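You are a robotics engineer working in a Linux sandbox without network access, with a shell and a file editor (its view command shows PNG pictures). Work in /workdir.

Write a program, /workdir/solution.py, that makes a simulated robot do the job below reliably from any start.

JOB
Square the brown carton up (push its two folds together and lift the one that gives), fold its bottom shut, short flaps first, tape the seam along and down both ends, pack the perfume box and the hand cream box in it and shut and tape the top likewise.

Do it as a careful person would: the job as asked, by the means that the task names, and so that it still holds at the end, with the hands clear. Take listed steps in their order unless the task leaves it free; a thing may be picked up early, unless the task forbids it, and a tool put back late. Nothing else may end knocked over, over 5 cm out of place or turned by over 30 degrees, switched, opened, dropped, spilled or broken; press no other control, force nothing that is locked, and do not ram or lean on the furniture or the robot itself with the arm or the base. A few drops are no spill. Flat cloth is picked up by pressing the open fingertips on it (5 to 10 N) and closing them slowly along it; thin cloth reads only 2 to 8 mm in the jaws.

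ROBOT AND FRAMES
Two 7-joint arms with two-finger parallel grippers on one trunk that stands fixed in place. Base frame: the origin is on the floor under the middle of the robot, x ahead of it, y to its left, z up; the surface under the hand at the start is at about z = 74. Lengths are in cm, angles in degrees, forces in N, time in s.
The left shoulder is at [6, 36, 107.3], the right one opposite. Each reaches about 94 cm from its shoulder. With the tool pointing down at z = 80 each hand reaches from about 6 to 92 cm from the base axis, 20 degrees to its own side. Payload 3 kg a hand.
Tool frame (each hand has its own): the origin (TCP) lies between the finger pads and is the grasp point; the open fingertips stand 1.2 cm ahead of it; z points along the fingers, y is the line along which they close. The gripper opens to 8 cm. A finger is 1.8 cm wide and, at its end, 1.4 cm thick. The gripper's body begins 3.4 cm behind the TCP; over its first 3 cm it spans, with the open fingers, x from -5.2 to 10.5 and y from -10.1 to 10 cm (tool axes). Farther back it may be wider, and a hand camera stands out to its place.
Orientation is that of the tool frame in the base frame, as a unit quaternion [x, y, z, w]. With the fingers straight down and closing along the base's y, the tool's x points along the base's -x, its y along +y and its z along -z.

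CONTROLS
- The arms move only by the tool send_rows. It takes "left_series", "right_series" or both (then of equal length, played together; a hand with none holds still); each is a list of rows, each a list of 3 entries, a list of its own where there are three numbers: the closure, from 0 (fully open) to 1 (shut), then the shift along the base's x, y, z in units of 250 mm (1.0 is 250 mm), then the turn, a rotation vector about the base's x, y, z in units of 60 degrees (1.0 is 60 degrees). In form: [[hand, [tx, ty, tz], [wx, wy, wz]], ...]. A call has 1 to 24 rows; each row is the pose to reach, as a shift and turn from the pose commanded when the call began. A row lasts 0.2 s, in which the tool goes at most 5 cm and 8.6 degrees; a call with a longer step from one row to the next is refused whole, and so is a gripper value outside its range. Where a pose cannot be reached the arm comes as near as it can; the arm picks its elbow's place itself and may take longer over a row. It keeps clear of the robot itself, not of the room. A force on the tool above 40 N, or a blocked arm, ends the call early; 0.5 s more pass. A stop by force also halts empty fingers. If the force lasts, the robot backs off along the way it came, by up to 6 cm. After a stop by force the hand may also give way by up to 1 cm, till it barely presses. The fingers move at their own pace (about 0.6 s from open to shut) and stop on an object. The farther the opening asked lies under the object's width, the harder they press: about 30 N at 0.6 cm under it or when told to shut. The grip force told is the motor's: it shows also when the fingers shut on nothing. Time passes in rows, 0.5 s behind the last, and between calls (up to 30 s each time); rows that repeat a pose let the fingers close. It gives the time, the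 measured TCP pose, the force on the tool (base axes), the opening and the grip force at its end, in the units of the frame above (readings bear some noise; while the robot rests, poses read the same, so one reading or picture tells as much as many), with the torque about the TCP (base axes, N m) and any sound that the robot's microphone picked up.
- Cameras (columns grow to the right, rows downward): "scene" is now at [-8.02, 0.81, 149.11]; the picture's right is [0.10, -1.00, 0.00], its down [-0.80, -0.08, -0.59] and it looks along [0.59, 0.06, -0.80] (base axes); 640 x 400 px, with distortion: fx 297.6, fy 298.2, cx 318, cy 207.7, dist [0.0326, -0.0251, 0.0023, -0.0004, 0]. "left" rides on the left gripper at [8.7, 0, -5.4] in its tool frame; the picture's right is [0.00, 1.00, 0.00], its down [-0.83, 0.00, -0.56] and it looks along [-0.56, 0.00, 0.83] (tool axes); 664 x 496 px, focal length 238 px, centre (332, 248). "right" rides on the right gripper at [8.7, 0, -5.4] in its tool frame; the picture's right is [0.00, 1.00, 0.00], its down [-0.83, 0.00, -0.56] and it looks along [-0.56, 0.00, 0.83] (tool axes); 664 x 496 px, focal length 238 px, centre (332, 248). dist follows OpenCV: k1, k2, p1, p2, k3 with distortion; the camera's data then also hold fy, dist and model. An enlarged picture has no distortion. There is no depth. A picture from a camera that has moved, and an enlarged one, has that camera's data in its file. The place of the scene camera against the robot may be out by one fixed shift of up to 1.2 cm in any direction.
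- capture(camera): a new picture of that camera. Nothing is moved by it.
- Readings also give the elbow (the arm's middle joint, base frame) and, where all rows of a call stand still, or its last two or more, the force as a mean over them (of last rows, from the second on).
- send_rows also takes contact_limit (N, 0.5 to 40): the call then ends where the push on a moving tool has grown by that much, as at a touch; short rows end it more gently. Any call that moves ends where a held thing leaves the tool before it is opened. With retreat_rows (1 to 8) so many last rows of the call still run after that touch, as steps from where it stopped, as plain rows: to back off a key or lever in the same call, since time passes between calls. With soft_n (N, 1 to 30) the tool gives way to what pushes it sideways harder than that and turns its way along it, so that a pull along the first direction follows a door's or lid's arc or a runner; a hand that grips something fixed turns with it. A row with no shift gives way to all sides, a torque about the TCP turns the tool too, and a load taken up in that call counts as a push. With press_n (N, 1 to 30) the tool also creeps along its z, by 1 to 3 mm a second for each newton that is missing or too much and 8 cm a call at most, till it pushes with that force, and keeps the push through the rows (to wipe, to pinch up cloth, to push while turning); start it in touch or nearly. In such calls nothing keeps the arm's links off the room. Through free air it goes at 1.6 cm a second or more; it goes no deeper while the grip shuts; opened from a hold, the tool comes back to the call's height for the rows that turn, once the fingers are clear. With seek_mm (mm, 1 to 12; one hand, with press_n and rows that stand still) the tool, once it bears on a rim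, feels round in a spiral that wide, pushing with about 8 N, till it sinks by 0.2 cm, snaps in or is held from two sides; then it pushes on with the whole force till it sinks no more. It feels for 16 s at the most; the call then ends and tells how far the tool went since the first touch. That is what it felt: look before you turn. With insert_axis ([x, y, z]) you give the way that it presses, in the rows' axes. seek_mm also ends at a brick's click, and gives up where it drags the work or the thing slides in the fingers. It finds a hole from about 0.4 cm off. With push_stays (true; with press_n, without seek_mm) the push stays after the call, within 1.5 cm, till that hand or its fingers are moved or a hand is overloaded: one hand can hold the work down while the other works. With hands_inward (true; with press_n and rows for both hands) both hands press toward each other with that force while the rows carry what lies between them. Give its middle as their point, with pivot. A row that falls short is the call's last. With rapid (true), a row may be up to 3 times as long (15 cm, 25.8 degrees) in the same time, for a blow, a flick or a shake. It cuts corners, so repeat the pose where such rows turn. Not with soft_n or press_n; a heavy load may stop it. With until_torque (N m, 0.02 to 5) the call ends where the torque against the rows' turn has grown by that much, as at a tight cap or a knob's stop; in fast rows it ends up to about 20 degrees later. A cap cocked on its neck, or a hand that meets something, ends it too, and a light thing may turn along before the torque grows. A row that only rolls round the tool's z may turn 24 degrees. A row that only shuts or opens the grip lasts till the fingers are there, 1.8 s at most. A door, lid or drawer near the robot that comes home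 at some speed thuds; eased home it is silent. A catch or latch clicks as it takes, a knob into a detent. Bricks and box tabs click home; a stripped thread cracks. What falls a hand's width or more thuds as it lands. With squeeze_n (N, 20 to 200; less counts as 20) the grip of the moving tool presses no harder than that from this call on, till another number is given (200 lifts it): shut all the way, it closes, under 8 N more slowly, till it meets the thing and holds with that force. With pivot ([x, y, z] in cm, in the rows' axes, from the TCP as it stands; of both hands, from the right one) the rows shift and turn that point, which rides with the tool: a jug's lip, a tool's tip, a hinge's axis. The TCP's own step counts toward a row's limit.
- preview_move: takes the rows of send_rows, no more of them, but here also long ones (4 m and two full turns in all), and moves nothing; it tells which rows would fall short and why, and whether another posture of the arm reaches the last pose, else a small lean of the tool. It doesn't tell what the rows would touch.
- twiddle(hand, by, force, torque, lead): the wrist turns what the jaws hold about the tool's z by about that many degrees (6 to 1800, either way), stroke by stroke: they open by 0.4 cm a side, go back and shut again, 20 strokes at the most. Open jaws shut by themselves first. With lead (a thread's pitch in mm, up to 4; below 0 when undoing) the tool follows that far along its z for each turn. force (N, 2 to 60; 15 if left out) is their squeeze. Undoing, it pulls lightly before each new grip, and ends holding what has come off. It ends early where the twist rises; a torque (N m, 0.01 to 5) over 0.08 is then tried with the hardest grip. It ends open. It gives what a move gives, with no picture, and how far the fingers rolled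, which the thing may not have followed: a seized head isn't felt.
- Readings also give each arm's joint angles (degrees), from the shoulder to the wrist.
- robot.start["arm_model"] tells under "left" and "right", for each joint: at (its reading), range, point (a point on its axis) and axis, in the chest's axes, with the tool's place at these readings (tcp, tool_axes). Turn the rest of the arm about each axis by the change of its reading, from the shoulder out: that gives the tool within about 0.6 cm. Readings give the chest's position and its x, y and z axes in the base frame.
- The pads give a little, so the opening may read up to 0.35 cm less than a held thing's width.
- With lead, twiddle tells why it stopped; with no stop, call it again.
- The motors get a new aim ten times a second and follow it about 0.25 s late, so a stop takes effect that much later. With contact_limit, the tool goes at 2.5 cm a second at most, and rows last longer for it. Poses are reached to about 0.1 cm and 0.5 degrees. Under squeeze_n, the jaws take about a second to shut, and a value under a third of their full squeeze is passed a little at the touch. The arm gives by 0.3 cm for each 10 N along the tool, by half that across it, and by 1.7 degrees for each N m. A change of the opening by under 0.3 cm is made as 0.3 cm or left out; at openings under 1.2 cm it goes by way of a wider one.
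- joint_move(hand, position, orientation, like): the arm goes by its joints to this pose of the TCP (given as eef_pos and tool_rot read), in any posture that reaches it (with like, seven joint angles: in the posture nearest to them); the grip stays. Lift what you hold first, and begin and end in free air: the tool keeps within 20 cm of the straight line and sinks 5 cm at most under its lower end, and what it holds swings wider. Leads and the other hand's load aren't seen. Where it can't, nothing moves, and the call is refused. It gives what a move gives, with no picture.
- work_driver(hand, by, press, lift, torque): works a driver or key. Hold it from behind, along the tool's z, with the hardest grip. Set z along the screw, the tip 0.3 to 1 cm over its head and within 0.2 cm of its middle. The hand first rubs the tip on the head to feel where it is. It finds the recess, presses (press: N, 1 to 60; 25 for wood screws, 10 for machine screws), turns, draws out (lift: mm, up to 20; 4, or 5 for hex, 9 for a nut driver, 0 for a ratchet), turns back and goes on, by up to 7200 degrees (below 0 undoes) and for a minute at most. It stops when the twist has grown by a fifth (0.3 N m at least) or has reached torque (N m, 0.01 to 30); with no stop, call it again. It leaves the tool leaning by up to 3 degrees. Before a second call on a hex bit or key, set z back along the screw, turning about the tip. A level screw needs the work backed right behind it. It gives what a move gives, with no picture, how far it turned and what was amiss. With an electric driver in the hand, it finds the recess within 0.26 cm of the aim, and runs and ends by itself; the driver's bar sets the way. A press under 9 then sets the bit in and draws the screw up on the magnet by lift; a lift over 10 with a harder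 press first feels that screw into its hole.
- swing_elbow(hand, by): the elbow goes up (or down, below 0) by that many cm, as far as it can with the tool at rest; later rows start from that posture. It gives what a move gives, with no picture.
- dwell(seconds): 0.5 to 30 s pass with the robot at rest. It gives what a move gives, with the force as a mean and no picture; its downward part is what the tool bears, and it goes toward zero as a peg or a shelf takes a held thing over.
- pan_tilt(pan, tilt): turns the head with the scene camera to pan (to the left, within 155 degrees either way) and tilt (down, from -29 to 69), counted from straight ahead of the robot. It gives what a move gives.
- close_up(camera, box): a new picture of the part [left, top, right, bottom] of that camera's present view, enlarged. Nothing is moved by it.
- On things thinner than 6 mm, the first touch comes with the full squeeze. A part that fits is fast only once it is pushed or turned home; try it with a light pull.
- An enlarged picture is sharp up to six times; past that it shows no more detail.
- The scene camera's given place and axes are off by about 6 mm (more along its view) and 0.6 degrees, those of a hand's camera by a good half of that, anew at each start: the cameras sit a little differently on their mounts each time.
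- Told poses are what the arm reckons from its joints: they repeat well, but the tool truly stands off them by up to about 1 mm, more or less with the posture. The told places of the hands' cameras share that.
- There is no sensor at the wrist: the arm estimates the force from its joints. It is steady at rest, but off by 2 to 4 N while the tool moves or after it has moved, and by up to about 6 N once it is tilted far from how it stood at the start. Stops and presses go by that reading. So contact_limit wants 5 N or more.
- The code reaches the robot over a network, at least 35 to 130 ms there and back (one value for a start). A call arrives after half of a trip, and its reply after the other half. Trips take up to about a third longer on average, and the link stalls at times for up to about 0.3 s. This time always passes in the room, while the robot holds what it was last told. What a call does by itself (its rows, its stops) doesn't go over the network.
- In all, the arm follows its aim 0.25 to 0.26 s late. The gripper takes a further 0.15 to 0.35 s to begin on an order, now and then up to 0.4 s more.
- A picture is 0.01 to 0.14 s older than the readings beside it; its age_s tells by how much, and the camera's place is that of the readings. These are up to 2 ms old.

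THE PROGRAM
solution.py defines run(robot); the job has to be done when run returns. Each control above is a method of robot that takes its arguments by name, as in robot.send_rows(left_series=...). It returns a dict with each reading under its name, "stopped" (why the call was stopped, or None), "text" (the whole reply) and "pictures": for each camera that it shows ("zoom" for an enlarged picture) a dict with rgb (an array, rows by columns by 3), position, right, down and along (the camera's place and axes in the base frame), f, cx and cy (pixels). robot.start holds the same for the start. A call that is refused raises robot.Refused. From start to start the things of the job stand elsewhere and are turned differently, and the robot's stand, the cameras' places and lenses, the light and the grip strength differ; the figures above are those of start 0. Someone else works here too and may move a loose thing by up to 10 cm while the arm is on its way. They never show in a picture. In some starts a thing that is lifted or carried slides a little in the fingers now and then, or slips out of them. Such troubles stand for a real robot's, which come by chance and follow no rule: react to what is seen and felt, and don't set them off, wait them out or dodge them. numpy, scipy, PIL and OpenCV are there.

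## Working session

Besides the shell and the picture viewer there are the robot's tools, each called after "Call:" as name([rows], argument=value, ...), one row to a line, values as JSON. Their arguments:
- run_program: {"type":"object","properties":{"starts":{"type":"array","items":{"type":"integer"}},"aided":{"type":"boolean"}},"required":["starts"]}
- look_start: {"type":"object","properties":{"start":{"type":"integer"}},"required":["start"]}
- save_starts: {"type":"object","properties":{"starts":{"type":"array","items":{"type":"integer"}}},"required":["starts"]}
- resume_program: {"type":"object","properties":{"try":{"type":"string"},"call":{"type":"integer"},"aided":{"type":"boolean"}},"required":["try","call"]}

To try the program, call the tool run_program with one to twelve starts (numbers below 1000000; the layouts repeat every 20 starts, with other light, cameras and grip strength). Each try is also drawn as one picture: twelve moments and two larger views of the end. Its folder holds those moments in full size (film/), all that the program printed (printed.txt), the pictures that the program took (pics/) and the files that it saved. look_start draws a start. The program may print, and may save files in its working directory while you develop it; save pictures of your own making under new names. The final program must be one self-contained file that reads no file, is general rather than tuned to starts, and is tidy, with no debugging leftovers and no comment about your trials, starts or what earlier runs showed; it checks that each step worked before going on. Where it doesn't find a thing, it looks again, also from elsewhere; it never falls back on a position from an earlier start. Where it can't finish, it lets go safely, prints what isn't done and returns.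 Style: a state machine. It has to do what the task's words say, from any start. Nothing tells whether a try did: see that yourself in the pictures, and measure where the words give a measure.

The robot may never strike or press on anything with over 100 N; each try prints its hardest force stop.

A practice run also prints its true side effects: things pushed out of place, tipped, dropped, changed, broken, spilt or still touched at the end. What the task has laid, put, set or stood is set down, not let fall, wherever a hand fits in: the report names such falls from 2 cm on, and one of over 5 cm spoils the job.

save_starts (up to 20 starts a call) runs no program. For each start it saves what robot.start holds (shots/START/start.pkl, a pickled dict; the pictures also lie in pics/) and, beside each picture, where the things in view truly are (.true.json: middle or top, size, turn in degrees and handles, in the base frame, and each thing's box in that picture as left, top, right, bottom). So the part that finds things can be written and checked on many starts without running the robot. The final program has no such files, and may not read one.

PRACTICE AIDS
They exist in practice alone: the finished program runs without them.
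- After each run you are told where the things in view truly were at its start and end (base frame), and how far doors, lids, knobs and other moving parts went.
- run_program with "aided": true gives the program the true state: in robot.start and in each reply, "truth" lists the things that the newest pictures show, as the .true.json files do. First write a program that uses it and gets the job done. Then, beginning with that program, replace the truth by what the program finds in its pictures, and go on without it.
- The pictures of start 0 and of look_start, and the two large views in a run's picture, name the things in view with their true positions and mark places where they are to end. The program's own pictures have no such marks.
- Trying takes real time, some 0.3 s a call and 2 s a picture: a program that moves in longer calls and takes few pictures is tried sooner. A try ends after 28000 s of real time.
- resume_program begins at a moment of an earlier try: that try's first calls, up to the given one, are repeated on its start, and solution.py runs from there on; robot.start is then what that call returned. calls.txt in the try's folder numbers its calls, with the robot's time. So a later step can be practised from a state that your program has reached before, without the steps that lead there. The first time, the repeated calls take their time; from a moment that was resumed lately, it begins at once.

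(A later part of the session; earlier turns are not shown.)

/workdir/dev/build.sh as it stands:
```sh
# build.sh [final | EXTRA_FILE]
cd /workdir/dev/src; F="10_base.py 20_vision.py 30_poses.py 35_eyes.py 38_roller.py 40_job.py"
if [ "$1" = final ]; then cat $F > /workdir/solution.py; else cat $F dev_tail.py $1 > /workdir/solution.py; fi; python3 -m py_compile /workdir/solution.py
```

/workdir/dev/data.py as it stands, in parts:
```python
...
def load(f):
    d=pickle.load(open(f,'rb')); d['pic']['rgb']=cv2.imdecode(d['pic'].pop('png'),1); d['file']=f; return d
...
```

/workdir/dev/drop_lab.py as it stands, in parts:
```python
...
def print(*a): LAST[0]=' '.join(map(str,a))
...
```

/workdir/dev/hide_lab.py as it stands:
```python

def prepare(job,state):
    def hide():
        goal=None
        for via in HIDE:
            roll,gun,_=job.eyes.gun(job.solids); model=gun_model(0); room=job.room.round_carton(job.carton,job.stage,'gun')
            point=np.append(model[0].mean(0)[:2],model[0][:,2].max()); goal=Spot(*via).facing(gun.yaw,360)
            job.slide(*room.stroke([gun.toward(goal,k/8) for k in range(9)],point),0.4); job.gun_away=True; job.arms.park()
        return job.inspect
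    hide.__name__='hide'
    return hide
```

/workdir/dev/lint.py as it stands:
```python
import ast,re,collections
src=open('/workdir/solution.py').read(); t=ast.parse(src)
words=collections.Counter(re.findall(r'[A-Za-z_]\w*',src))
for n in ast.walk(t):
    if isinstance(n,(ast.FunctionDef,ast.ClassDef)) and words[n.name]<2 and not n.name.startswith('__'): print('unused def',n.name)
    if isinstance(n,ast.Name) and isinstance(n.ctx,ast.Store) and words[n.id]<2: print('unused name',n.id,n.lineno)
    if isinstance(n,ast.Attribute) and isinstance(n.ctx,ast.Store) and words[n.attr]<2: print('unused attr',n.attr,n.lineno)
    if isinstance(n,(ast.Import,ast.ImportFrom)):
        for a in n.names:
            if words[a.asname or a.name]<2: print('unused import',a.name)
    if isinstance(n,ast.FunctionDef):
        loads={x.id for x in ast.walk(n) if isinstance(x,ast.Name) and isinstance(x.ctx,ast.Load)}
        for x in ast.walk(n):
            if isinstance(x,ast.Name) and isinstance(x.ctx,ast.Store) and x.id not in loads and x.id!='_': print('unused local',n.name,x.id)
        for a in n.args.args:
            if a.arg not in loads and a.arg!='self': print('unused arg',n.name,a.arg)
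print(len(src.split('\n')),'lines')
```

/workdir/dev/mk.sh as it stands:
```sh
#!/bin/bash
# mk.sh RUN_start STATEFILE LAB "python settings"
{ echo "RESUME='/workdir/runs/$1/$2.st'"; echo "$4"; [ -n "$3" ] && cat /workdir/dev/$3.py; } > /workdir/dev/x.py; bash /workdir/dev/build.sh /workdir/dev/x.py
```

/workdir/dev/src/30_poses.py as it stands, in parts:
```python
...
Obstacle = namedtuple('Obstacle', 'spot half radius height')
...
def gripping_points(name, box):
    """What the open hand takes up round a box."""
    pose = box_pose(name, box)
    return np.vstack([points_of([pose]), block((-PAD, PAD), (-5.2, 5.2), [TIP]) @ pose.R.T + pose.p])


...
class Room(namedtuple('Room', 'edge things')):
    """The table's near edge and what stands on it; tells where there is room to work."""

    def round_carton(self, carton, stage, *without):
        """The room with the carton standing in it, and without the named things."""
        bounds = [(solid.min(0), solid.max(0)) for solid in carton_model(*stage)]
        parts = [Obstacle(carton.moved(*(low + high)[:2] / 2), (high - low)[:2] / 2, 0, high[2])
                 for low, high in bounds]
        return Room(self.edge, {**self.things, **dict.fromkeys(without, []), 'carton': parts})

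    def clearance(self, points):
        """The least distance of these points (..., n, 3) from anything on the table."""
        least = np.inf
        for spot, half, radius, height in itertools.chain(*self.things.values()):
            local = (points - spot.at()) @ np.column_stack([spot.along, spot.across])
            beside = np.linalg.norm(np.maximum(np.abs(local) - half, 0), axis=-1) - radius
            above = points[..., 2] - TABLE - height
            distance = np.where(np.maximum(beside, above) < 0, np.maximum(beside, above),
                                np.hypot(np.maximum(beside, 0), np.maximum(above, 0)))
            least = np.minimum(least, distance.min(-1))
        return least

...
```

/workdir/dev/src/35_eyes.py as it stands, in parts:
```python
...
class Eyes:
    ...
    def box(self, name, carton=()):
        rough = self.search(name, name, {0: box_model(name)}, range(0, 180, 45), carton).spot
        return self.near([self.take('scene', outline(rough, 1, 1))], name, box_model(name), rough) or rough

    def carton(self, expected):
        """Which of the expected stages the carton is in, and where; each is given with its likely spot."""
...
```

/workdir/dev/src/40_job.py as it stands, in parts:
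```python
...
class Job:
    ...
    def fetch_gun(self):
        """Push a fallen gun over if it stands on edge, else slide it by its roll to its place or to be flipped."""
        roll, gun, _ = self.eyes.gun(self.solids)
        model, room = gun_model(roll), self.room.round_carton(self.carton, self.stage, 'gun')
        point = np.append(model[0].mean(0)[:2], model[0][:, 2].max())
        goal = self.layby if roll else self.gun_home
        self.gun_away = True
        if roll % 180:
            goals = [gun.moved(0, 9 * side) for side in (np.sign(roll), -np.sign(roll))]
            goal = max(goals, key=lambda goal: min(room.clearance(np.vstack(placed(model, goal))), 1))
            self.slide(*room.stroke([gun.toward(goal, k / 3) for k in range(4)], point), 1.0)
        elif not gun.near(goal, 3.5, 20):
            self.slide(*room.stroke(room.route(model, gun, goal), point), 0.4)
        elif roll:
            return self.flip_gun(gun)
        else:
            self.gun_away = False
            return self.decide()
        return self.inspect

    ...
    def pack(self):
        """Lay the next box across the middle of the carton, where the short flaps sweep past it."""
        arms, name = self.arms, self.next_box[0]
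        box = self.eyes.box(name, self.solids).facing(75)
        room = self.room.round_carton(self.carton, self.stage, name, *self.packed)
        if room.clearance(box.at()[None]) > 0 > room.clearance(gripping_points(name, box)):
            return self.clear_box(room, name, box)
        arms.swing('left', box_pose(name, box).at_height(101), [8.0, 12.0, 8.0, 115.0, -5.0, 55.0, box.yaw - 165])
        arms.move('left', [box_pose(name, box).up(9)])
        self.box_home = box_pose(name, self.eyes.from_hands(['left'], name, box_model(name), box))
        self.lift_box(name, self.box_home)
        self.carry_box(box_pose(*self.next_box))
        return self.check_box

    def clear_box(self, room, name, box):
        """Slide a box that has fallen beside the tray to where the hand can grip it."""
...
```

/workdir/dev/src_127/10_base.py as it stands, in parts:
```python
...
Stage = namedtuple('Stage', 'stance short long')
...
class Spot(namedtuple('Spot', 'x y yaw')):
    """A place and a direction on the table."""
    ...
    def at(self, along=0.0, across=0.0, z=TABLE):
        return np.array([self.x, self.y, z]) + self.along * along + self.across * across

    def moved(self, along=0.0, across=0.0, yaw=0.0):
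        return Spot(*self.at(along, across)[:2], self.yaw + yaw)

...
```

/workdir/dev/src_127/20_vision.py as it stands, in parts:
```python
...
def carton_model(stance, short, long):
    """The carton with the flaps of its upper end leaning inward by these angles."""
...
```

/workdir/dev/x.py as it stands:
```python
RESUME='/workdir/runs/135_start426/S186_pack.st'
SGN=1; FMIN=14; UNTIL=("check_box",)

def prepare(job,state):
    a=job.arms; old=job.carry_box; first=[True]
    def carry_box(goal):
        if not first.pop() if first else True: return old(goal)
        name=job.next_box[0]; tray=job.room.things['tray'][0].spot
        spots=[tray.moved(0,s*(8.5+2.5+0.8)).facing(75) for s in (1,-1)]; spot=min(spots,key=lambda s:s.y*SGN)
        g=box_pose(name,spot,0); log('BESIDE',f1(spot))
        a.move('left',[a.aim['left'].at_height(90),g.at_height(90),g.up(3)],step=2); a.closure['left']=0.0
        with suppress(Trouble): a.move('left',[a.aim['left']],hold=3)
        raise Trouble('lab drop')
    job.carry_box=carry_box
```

Call:
resume_program(try="135_start426", call=186)

```text
start 426: the program ran to its end; ended at 421 s after 22 calls; force stops 0; side effects: none; picture: runs/144_start426/film.png
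truly, at the start (base frame, cm): brown carton middle [46.7, -8.9, 74.2], turned -107.0 degrees; perfume box middle [54.6, 26.5, 76.4], turned 114.0 degrees; brown carton inside top [42.6, -7.6, 81.8], turned -107.0 degrees; hand cream box middle [43.8, 21.2, 76.2], turned 119.0 degrees; wooden tray middle [49.2, 23.9, 74.6], turned -154.0 degrees; brown carton back top flap middle [50.5, -25.7, 75.1], turned to 0.0 degrees (shut 90.0, open 0.0); brown carton back wall middle [42.2, -23.2, 75.1], turned to 178.0 degrees (shut 90.0, open 0.0); brown carton front top flap middle [54.9, -11.4, 74.2], turned to 0.0 degrees (shut 90.0, open 0.0); brown carton left top flap middle [55.6, -8.0, 74.8], turned to 0.0 degrees (shut 90.0, open 0.0); brown carton left wall middle [47.7, -5.5, 74.8], turned to 2.0 degrees (shut 90.0, open 0.0); brown carton back bottom flap middle [34.0, -20.7, 75.1], turned to 0.0 degrees (shut 90.0, open 0.0); brown carton front bottom flap middle [38.4, -6.3, 74.2], turned to 0.0 degrees (shut 90.0, open 0.0); brown carton left bottom flap middle [39.8, -3.1, 74.8], turned to 0.0 degrees (shut 90.0, open 0.0); red tape gun middle [50.7, -50.9, 76.9], turned -3.0 degrees; carton leaflet middle [90.4, -25.0, 87.3], turned -84.0 degrees
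truly, at the end (base frame, cm): brown carton middle [48.4, -9.9, 79.0], turned 65.0 degrees; perfume box middle [54.9, 13.7, 75.9], turned 26.0 degrees; hand cream box middle [43.8, 21.2, 76.2], turned 119.0 degrees; brown carton left top flap middle [50.7, -23.2, 87.2], turned to 0.1 degrees (shut 90.0, open 0.0); red tape gun middle [51.2, -51.0, 76.9], turned -4.0 degrees; wooden tray middle [49.2, 23.9, 74.6], turned -154.0 degrees; brown carton left wall middle [50.7, -23.2, 79.0], turned to 89.0 degrees (shut 90.0, open 0.0); brown carton right top flap middle [60.2, -2.9, 87.2], turned to -0.1 degrees (shut 90.0, open 0.0); brown carton back top flap middle [65.1, -17.4, 86.3], turned to -49.7 degrees (shut 90.0, open 0.0); brown carton front top flap middle [45.8, -8.7, 86.3], turned to -49.6 degrees (shut 90.0, open 0.0); brown carton left bottom flap middle [52.3, -19.7, 74.7], turned to 92.6 degrees (shut 90.0, open 0.0)
truly, parts that move: brown carton back top flap turns from 90 (shut) to 0 (open) degrees: 0 at the start, -49.7 to 0 on the way, -49.7 at the end; brown carton back wall turns from 90 (shut) to 0 (open) degrees: 178 at the start, 91 to 178 on the way, 91 at the end; brown carton front top flap turns from 90 (shut) to 0 (open) degrees: 0 at the start, -49.6 to 0 on the way, -49.6 at the end; brown carton left top flap turns from 90 (shut) to 0 (open) degrees: 0 at the start, 0 to 0.1 on the way, 0.1 at the end; brown carton left wall turns from 90 (shut) to 0 (open) degrees: 2 at the start, 2 to 89 on the way, 89 at the end; brown carton back bottom flap turns from 90 (shut) to 0 (open) degrees: 0 at the start, 0 to 90.5 on the way, 90.5 at the end; brown carton front bottom flap turns from 90 (shut) to 0 (open) degrees: 0 at the start,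 0 to 90.4 on the way, 90.4 at the end; brown carton left bottom flap turns from 90 (shut) to 0 (open) degrees: 0 at the start, 0 to 92.6 on the way, 92.6 at the end
pack: lab drop
```

```bash
cd /workdir && bash dev/mk.sh 135_start426 S186_pack beside_lab 'SGN=1; FMIN=14; UNTIL=("fold_short_flaps",)'
```

```text
(no output)
```

Call:
resume_program(try="135_start426", call=186)

```text
start 426: the program ran to its end; ended at 516 s after 79 calls; force stops 0; side effects: none; picture: runs/145_start426/film.png
truly, at the start (base frame, cm): brown carton middle [46.7, -8.9, 74.2], turned -107.0 degrees; perfume box middle [54.6, 26.5, 76.4], turned 114.0 degrees; brown carton inside top [42.6, -7.6, 81.8], turned -107.0 degrees; hand cream box middle [43.8, 21.2, 76.2], turned 119.0 degrees; wooden tray middle [49.2, 23.9, 74.6], turned -154.0 degrees; brown carton back top flap middle [50.5, -25.7, 75.1], turned to 0.0 degrees (shut 90.0, open 0.0); brown carton back wall middle [42.2, -23.2, 75.1], turned to 178.0 degrees (shut 90.0, open 0.0); brown carton front top flap middle [54.9, -11.4, 74.2], turned to 0.0 degrees (shut 90.0, open 0.0); brown carton left top flap middle [55.6, -8.0, 74.8], turned to 0.0 degrees (shut 90.0, open 0.0); brown carton left wall middle [47.7, -5.5, 74.8], turned to 2.0 degrees (shut 90.0, open 0.0); brown carton back bottom flap middle [34.0, -20.7, 75.1], turned to 0.0 degrees (shut 90.0, open 0.0); brown carton front bottom flap middle [38.4, -6.3, 74.2], turned to 0.0 degrees (shut 90.0, open 0.0); brown carton left bottom flap middle [39.8, -3.1, 74.8], turned to 0.0 degrees (shut 90.0, open 0.0); red tape gun middle [50.7, -50.9, 76.9], turned -3.0 degrees; carton leaflet middle [90.4, -25.0, 87.3], turned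 -84.0 degrees
truly, at the end (base frame, cm): brown carton middle [48.4, -9.9, 79.0], turned 65.0 degrees; perfume box middle [56.0, -13.3, 76.3], turned -25.0 degrees; hand cream box middle [55.8, -13.1, 79.9], turned -25.0 degrees; brown carton left top flap middle [50.7, -23.2, 87.2], turned to 0.1 degrees (shut 90.0, open 0.0); red tape gun middle [51.2, -51.0, 76.9], turned -4.0 degrees; wooden tray middle [49.2, 23.9, 74.6], turned -154.0 degrees; brown carton left wall middle [50.7, -23.2, 79.0], turned to 89.0 degrees (shut 90.0, open 0.0); brown carton right top flap middle [60.2, -2.9, 87.2], turned to -0.1 degrees (shut 90.0, open 0.0); brown carton back top flap middle [65.1, -17.4, 86.3], turned to -49.7 degrees (shut 90.0, open 0.0); brown carton front top flap middle [45.8, -8.7, 86.3], turned to -49.6 degrees (shut 90.0, open 0.0); brown carton left bottom flap middle [52.3, -19.7, 74.7], turned to 92.2 degrees (shut 90.0, open 0.0)
truly, parts that move: brown carton back top flap turns from 90 (shut) to 0 (open) degrees: 0 at the start, -49.7 to 0 on the way, -49.7 at the end; brown carton back wall turns from 90 (shut) to 0 (open) degrees: 178 at the start, 91 to 178 on the way, 91 at the end; brown carton front top flap turns from 90 (shut) to 0 (open) degrees: 0 at the start, -49.6 to 0 on the way, -49.6 at the end; brown carton left top flap turns from 90 (shut) to 0 (open) degrees: 0 at the start, 0 to 0.1 on the way, 0.1 at the end; brown carton left wall turns from 90 (shut) to 0 (open) degrees: 2 at the start, 2 to 89 on the way, 89 at the end; brown carton back bottom flap turns from 90 (shut) to 0 (open) degrees: 0 at the start, 0 to 90.5 on the way, 90.4 at the end; brown carton front bottom flap turns from 90 (shut) to 0 (open) degrees: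 0 at the start, 0 to 90.4 on the way, 90.4 at the end; brown carton left bottom flap turns from 90 (shut) to 0 (open) degrees: 0 at the start, 0 to 92.6 on the way, 92.2 at the end
pack: lab drop
```

```bash
cd /workdir && R=runs/145_start426; cat $R/log.txt | grep -v '^left_\|^right_\|^time' | cut -c1-200
```

```text
STATE #186 t=391 pack elbows 0 0
    box [55.1 27.3 113.5]  (0.5s)
    from_hands perfume box [54.9 26.4 113.5] guess [55.1 27.3 113.5]  (0.1s)
BESIDE [54.8 13.6 26.0]
   TROUBLE l [55.3 13.8 80.0] e[-0.1 -0.0 0.0] F[-1.8 1.3 -0.3] w8.00 g0 J[17,26,5,130,-56,18,-80] | r [45.0 -44.0 110.0] e[0.0 0.0 0.0] F[2.2 0.8 0.2] w7.98 g0 J[-19,-34,6,149,7,55,-17]
STATE #198 t=411 recover elbows 34 -32
STATE #202 t=419 inspect elbows 34 -32
    carton ('upright', 0, -50) [55.6 -13.1 245.5] planned [55.6 -13.1 245.0]   (0.3s)
STATE #208 t=421 check_box elbows 31 -32
    share 0.00 (0.0s)
STATE #211 t=429 inspect elbows 28 -32
    carton ('upright', 0, -50) [55.6 -13.1 245.5] planned [55.6 -13.1 245.0]   (0.3s)
STATE #217 t=436 pack elbows 31 -32
    box [54.9 13.7 23.5]  (0.5s)
    from_hands perfume box [54.5 13.3 25.2] guess [54.9 13.7 23.5]  (0.1s)
    touch True left z 77.91 w4.99 (0.0s)
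STATE #233 t=468 check_box elbows 33 -32
    share 0.19 (0.0s)
STATE #235 t=468 inspect elbows 26 -32
    carton ('upright', 0, -50) [55.6 -13.1 245.8] planned [55.6 -13.1 245.0]   (0.3s)
STATE #241 t=475 pack elbows 31 -32
    box [44.1 21.9 117.5]  (0.4s)
    from_hands hand cream box [44.1 21.1 118.2] guess [44.1 21.9 117.5]  (0.1s)
    touch True left z 80.85 w4.06 (0.0s)
STATE #257 t=508 check_box elbows 36 -32
    share 0.18 (0.0s)
STATE #259 t=509 inspect elbows 23 -32
    carton ('upright', 0, -50) [55.6 -13.1 245.8] planned [55.6 -13.1 245.0]   (0.3s)
STATE #265 t=516 fold_short_flaps elbows 31 -32
```

```bash
cd /workdir && python3 - <<'E'
import pickle
for f in ('10_base','20_vision','30_poses'): exec(open('dev/src/%s.py'%f).read())
d=pickle.load(open('runs/145_start426/S217_pack.st','rb')); edge,ob=d['room']; room=Room(edge,{k:[Obstacle(Spot(*o[0]),*o[1:]) for o in v] for k,v in ob.items()})
print(ob['tray'])
r=room.round_carton(Spot(*d['carton']),Stage(*d['stage']),'perfume box'); box=Spot(54.9,13.7,23.5)
print(r.clearance(box.at()[None]), r.clearance(gripping_points('perfume box',box)))
print(gripping_points('perfume box',box)[-4:])
E
```

```text
[((np.float64(49.66616436397568), np.float64(24.167669390765155), 25.96917252450052), array([13.5,  8.5]), 0, 2.7)]
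3.202577664459035 0.0
[[52.94711718 18.52115613 76.19117339]
 [57.0941075   8.98373135 76.19117339]
 [54.42981631 19.16585206 76.71650228]
 [58.57680663  9.62842728 76.71650228]]
```

```bash
cd /workdir && grep -v '^left_\|^right_\|^time' runs/139_start426/log.txt | grep "DROP\|box \[\|from_hands\|share\|stopped" | cut -c1-160; python3 - <<'E'
p='/workdir/dev/src/40_job.py'; s=open(p).read()
old='''        room = self.room.round_carton(self.carton, self.stage, name, *self.packed)
        if room.clearance(box.at()[None]) > 0 > room.clearance(gripping_points(name, box)):
            return self.clear_box(room, name, box)
'''
new='''        room = self.room.round_carton(self.carton, self.stage, name, *self.packed)
        if room.clearance(box.at()[None]) > 0 and room.without('tray').clearance(gripping_points(name, box)) < 0.3:
            return self.clear_box(room, name, box)
'''
assert old in s; s=s.replace(old,new)
s=s.replace("self.room.round_carton(self.carton, self.stage, name, *self.packed)","self.room.round_carton(self.carton, self.stage).without(name, *self.packed)")
s=s.replace("self.room.round_carton(self.carton, self.stage, 'gun')","self.room.round_carton(self.carton, self.stage).without('gun')")
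open(p,'w').write(s)
p='/workdir/dev/src/30_poses.py'; s=open(p).read()
old=s[s.index("    def round_carton"):s.index("    def clearance")]
new='''    def without(self, *names):
        return Room(self.edge, {**self.things, **dict.fromkeys(names, [])})

    def round_carton(self, carton, stage):
        """The room with the carton standing in it."""
        bounds = [(solid.min(0), solid.max(0)) for solid in carton_model(*stage)]
        parts = [Obstacle(carton.moved(*(low + high)[:2] / 2), (high - low)[:2] / 2, 0, high[2])
                 for low, high in bounds]
        return Room(self.edge, {**self.things, 'carton': parts})

'''
s=s.replace(old,new); open(p,'w').write(s)
E
sed -i "s/job.room.round_carton(job.carton,job.stage,'gun')/job.room.round_carton(job.carton,job.stage).without('gun')/" dev/hide_lab.py
bash dev/mk.sh 135_start426 S186_pack box_lab 'DROPS=[1.52,None,1.58]; FMIN=14; UNTIL=("fold_short_flaps",)'
```

```text
    box [55.1 27.2 113.5]  (0.5s)
    from_hands perfume box [54.8 26.4 113.2] guess [55.1 27.2 113.5]  (0.1s)
DROP 1.35 [55.1 12.8 99.0]
    share 0.00 (0.0s)
    box [55.6 12.9 58.2]  (0.5s)
    from_hands perfume box [55.3 12.1 62.0] guess [55.6 12.9 58.2]  (0.1s)
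DROP 1.45 [55.8 1.0 99.0]
    share 0.00 (0.0s)
    box [54.2 10.3 95.2]  (0.5s)
    from_hands perfume box [54.5 9.6 95.5] guess [54.2 10.3 95.2]  (0.1s)
DROP 1.30 [54.9 2.9 99.0]
    share 0.00 (0.0s)
    box [53.8 10.1 97.2]  (0.4s)
    from_hands perfume box [54.0 9.6 97.2] guess [53.8 10.1 97.2]  (0.1s)
    share 0.19 (0.0s)
    box [44.0 21.9 -62.2]  (0.5s)
    from_hands hand cream box [44.1 21.1 118.0] guess [44.0 21.9 117.8]  (0.1s)
    share 0.18 (0.0s)
```

Call:
resume_program(try="135_start426", call=186)

```text
start 426: the program ran to its end; ended at 580 s after 125 calls; force stops 0; side effects: none; picture: runs/146_start426/film.png
truly, at the start (base frame, cm): brown carton middle [46.7, -8.9, 74.2], turned -107.0 degrees; perfume box middle [54.6, 26.5, 76.4], turned 114.0 degrees; brown carton inside top [42.6, -7.6, 81.8], turned -107.0 degrees; hand cream box middle [43.8, 21.2, 76.2], turned 119.0 degrees; wooden tray middle [49.2, 23.9, 74.6], turned -154.0 degrees; brown carton back top flap middle [50.5, -25.7, 75.1], turned to 0.0 degrees (shut 90.0, open 0.0); brown carton back wall middle [42.2, -23.2, 75.1], turned to 178.0 degrees (shut 90.0, open 0.0); brown carton front top flap middle [54.9, -11.4, 74.2], turned to 0.0 degrees (shut 90.0, open 0.0); brown carton left top flap middle [55.6, -8.0, 74.8], turned to 0.0 degrees (shut 90.0, open 0.0); brown carton left wall middle [47.7, -5.5, 74.8], turned to 2.0 degrees (shut 90.0, open 0.0); brown carton back bottom flap middle [34.0, -20.7, 75.1], turned to 0.0 degrees (shut 90.0, open 0.0); brown carton front bottom flap middle [38.4, -6.3, 74.2], turned to 0.0 degrees (shut 90.0, open 0.0); brown carton left bottom flap middle [39.8, -3.1, 74.8], turned to 0.0 degrees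 (shut 90.0, open 0.0); red tape gun middle [50.7, -50.9, 76.9], turned -3.0 degrees; carton leaflet middle [90.4, -25.0, 87.3], turned -84.0 degrees
truly, at the end (base frame, cm): brown carton middle [48.4, -10.2, 79.0], turned 65.0 degrees; perfume box middle [55.7, -13.5, 76.3], turned -25.0 degrees; hand cream box middle [56.0, -13.6, 80.3], turned 155.0 degrees; brown carton left top flap middle [50.8, -23.4, 87.2], turned to 0.1 degrees (shut 90.0, open 0.0); red tape gun middle [51.2, -51.0, 76.9], turned -4.0 degrees; wooden tray middle [49.2, 23.9, 74.6], turned -154.0 degrees; brown carton left wall middle [50.8, -23.4, 79.0], turned to 89.0 degrees (shut 90.0, open 0.0); brown carton right top flap middle [60.2, -3.2, 87.2], turned to 0.2 degrees (shut 90.0, open 0.0); brown carton back top flap middle [65.1, -17.6, 86.3], turned to -49.4 degrees (shut 90.0, open 0.0); brown carton front top flap middle [45.8, -8.9, 86.3], turned to -49.6 degrees (shut 90.0, open 0.0); brown carton left bottom flap middle [52.3, -20.0, 74.7], turned to 92.1 degrees (shut 90.0, open 0.0)
truly, parts that move: brown carton back top flap turns from 90 (shut) to 0 (open) degrees: 0 at the start, -49.7 to 0 on the way, -49.4 at the end; brown carton back wall turns from 90 (shut) to 0 (open) degrees: 178 at the start, 91 to 178 on the way, 91 at the end; brown carton front top flap turns from 90 (shut) to 0 (open) degrees: 0 at the start, -49.6 to 0 on the way, -49.6 at the end; brown carton left top flap turns from 90 (shut) to 0 (open) degrees: 0 at the start, 0 to 0.1 on the way, 0.1 at the end; brown carton left wall turns from 90 (shut) to 0 (open) degrees: 2 at the start, 2 to 89 on the way, 89 at the end; brown carton back bottom flap turns from 90 (shut) to 0 (open)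 degrees: 0 at the start, 0 to 90.5 on the way, 90.4 at the end; brown carton front bottom flap turns from 90 (shut) to 0 (open) degrees: 0 at the start, 0 to 90.4 on the way, 90.4 at the end; brown carton left bottom flap turns from 90 (shut) to 0 (open) degrees: 0 at the start, 0 to 92.6 on the way, 92.1 at the end
pack: lab drop
pack: lab drop
```

```bash
cd /workdir && R=runs/146_start426; cat $R/log.txt | grep -v '^left_\|^right_\|^time\|inspect\|carton (' | cut -c1-200
```

```text
STATE #186 t=391 pack elbows 0 0
    TRUE perfume box None
    box [55.1 27.3 113.5]  (0.5s)
    from_hands perfume box [54.8 26.5 113.8] guess [55.1 27.3 113.5]  (0.1s)
DROP 1.52 [55.4 6.1 99.0]
   #198 send_rows ['heard: thud'] None
   TROUBLE l [55.4 6.1 99.0] e[-0.0 0.0 -0.0] F[-1.1 1.1 0.5] w8.00 g0 J[20,9,16,121,-27,49,-85] | r [45.0 -44.0 110.0] e[0.0 0.0 0.0] F[1.7 -0.4 1.4] w7.98 g0 J[-19,-34,6,149,7,55,-17]
STATE #198 t=410 recover elbows 34 -32
STATE #208 t=418 check_box elbows 32 -32
    share 0.00 (0.0s)
STATE #217 t=433 pack elbows 31 -32
    TRUE perfume box None
    box [55.0 6.1 35.0]  (0.5s)
    route 5: 55,6,35 64,9,35 67,9,35 (0.2s)
    stroke left 5 cam 80..80 lean -0 (0.4s)
    touch True left z 79.05 w0.02 (0.0s)
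STATE #232 t=459 pack elbows 32 -32
    TRUE perfume box None
    box [67.2 9.0 35.8]  (0.6s)
    from_hands perfume box [67.1 8.6 35.8] guess [67.2 9.0 35.8]  (0.1s)
    touch True left z 77.91 w4.99 (0.0s)
STATE #248 t=491 check_box elbows 27 -32
    share 0.19 (0.0s)
STATE #256 t=499 pack elbows 31 -32
    TRUE hand cream box None
    box [44.0 21.9 -62.2]  (0.5s)
    from_hands hand cream box [44.0 21.2 118.2] guess [44.0 21.9 117.8]  (0.1s)
DROP 1.58 [50.9 1.3 99.0]
   TROUBLE l [50.9 1.2 99.1] e[-0.0 -0.0 0.1] F[0.2 1.1 -0.8] w7.97 g0 J[35,7,7,123,-25,48,-86] | r [45.0 -44.0 110.0] e[0.0 0.0 0.0] F[2.9 0.8 -0.1] w7.98 g0 J[-19,-34,6,149,7,55,-17]
STATE #268 t=517 recover elbows 36 -32
STATE #278 t=526 check_box elbows 31 -32
    share 0.00 (0.0s)
STATE #287 t=541 pack elbows 31 -32
    TRUE hand cream box None
    box [58.1 10.7 70.8]  (0.4s)
    MARGIN #294 True 0.41 0.09 0.03 slack 1.7
    from_hands hand cream box [57.5 9.7 73.0] guess [58.1 10.7 70.8]  (0.1s)
    touch True left z 81.29 w3.30 (0.0s)
STATE #303 t=572 check_box elbows 29 -32
    share 0.15 (0.0s)
STATE #311 t=580 fold_short_flaps elbows 31 -32
```

```bash
cd /workdir && bash dev/build.sh final && python3 dev/lint.py; awk 'length>120' solution.py; wc -l solution.py; grep -n "open(\|pickle\|truth\|log(" solution.py | grep -v "np.log" | head; cp solution.py dev/final_147.py; rm -rf dev/src_147; cp -r dev/src dev/src_147; diff dev/final_127.py solution.py
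```

```text
1756 lines
1755 solution.py
373:# Ranges of log(R / G) and log(G / B), counted from those of the bare table.
712a713,718
> def taping_spot(station, leaflet):
>     """Where the gun can follow the seam. The wrist swings out behind the carton, so a near leaflet limits the turn."""
>     most = np.interp(leaflet.x - station.x, [25, 27], [200, 205]) if leaflet else 205
>     return station._replace(yaw=min(most, np.interp(station.x, [56, 65], [205, 189])))
> 
> 
777,778c783,787
<     def round_carton(self, carton, stage, *without):
<         """The room with the carton standing in it, and without the named things."""
---
>     def without(self, *names):
>         return Room(self.edge, {**self.things, **dict.fromkeys(names, [])})
> 
>     def round_carton(self, carton, stage):
>         """The room with the carton standing in it."""
782c791
<         return Room(self.edge, {**self.things, **dict.fromkeys(without, []), 'carton': parts})
---
>         return Room(self.edge, {**self.things, 'carton': parts})
895,897c904,906
<     def __init__(self, robot):
<         self.robot = robot
<         self.head = robot.start['head pan, tilt']
---
>     def __init__(self, arms):
>         self.arms, self.robot = arms, arms.robot
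>         self.head = self.robot.start['head pan, tilt']
918c927
<         """Views of the whole table: from all cameras together, from each alone, and with the head turned."""
---
>         """Views of the table: from all cameras together and each alone, with the head turned, and straight down."""
928a938,942
>         for hand in HANDS[::-1]:
>             self.arms.move(hand, [Pose(Arms.PARK[hand].p - 4 * X, tool(180, 0, 18))])
>             view = self.take(hand).only_on(table, carton)
>             self.arms.park(hand)
>             yield [view]
1195,1196c1209,1211
<         self.arms, self.eyes = Arms(robot), Eyes(robot)
<         self.room = self.station = self.carton = self.views = None
---
>         self.arms = Arms(robot)
>         self.eyes = Eyes(self.arms)
>         self.room = self.station = self.taping_spot = self.carton = self.views = None
1234,1238d1248
<     def taping_spot(self):
<         """Where the gun can follow the seam."""
<         return self.station._replace(yaw=np.interp(self.station.x, [56, 65], [205, 189]))
< 
<     @property
1252a1263
>         self.taping_spot = taping_spot(self.station, leaflet)
1338c1349
<         arms.both(pose, [(flat, 1.3)], step=0.3, hold=6, press_n=7)
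---
>         arms.both(pose, [(flat, 1.3)], step=0.3, hold=6, press_n=9)
1341c1352
<                   step=1.2, hold=1, press_n=7)
---
>                   step=1.2, hold=1, press_n=9)
1577c1588
<         model, room = gun_model(roll), self.room.round_carton(self.carton, self.stage, 'gun')
---
>         model, room = gun_model(roll), self.room.round_carton(self.carton, self.stage).without('gun')
1610,1612c1621
<         arms.move(hand, [arms.aim[hand]], hold=14, press_n=7)
<         sunk = poses[0].p[2] - arms.aim[hand].p[2]
<         if sunk > 2:
---
>         if not arms.touch(hand, -Z, 4, step=0.1):
1614c1623,1624
<         arms.move(hand, [pose.up(-sunk) for pose in poses], step=1.2, hold=1, press_n=7)
---
>         sunk = poses[0].p[2] - arms.aim[hand].p[2]
>         arms.move(hand, [pose.up(-sunk) for pose in poses], step=1.2, hold=1, press_n=11)
1638,1639c1648,1649
<         room = self.room.round_carton(self.carton, self.stage, name, *self.packed)
<         if room.clearance(box.at()[None]) > 0 > room.clearance(gripping_points(name, box)):
---
>         room = self.room.round_carton(self.carton, self.stage).without(name, *self.packed)
>         if room.clearance(box.at()[None]) > 0 and room.without('tray').clearance(gripping_points(name, box)) < 0.3:
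```

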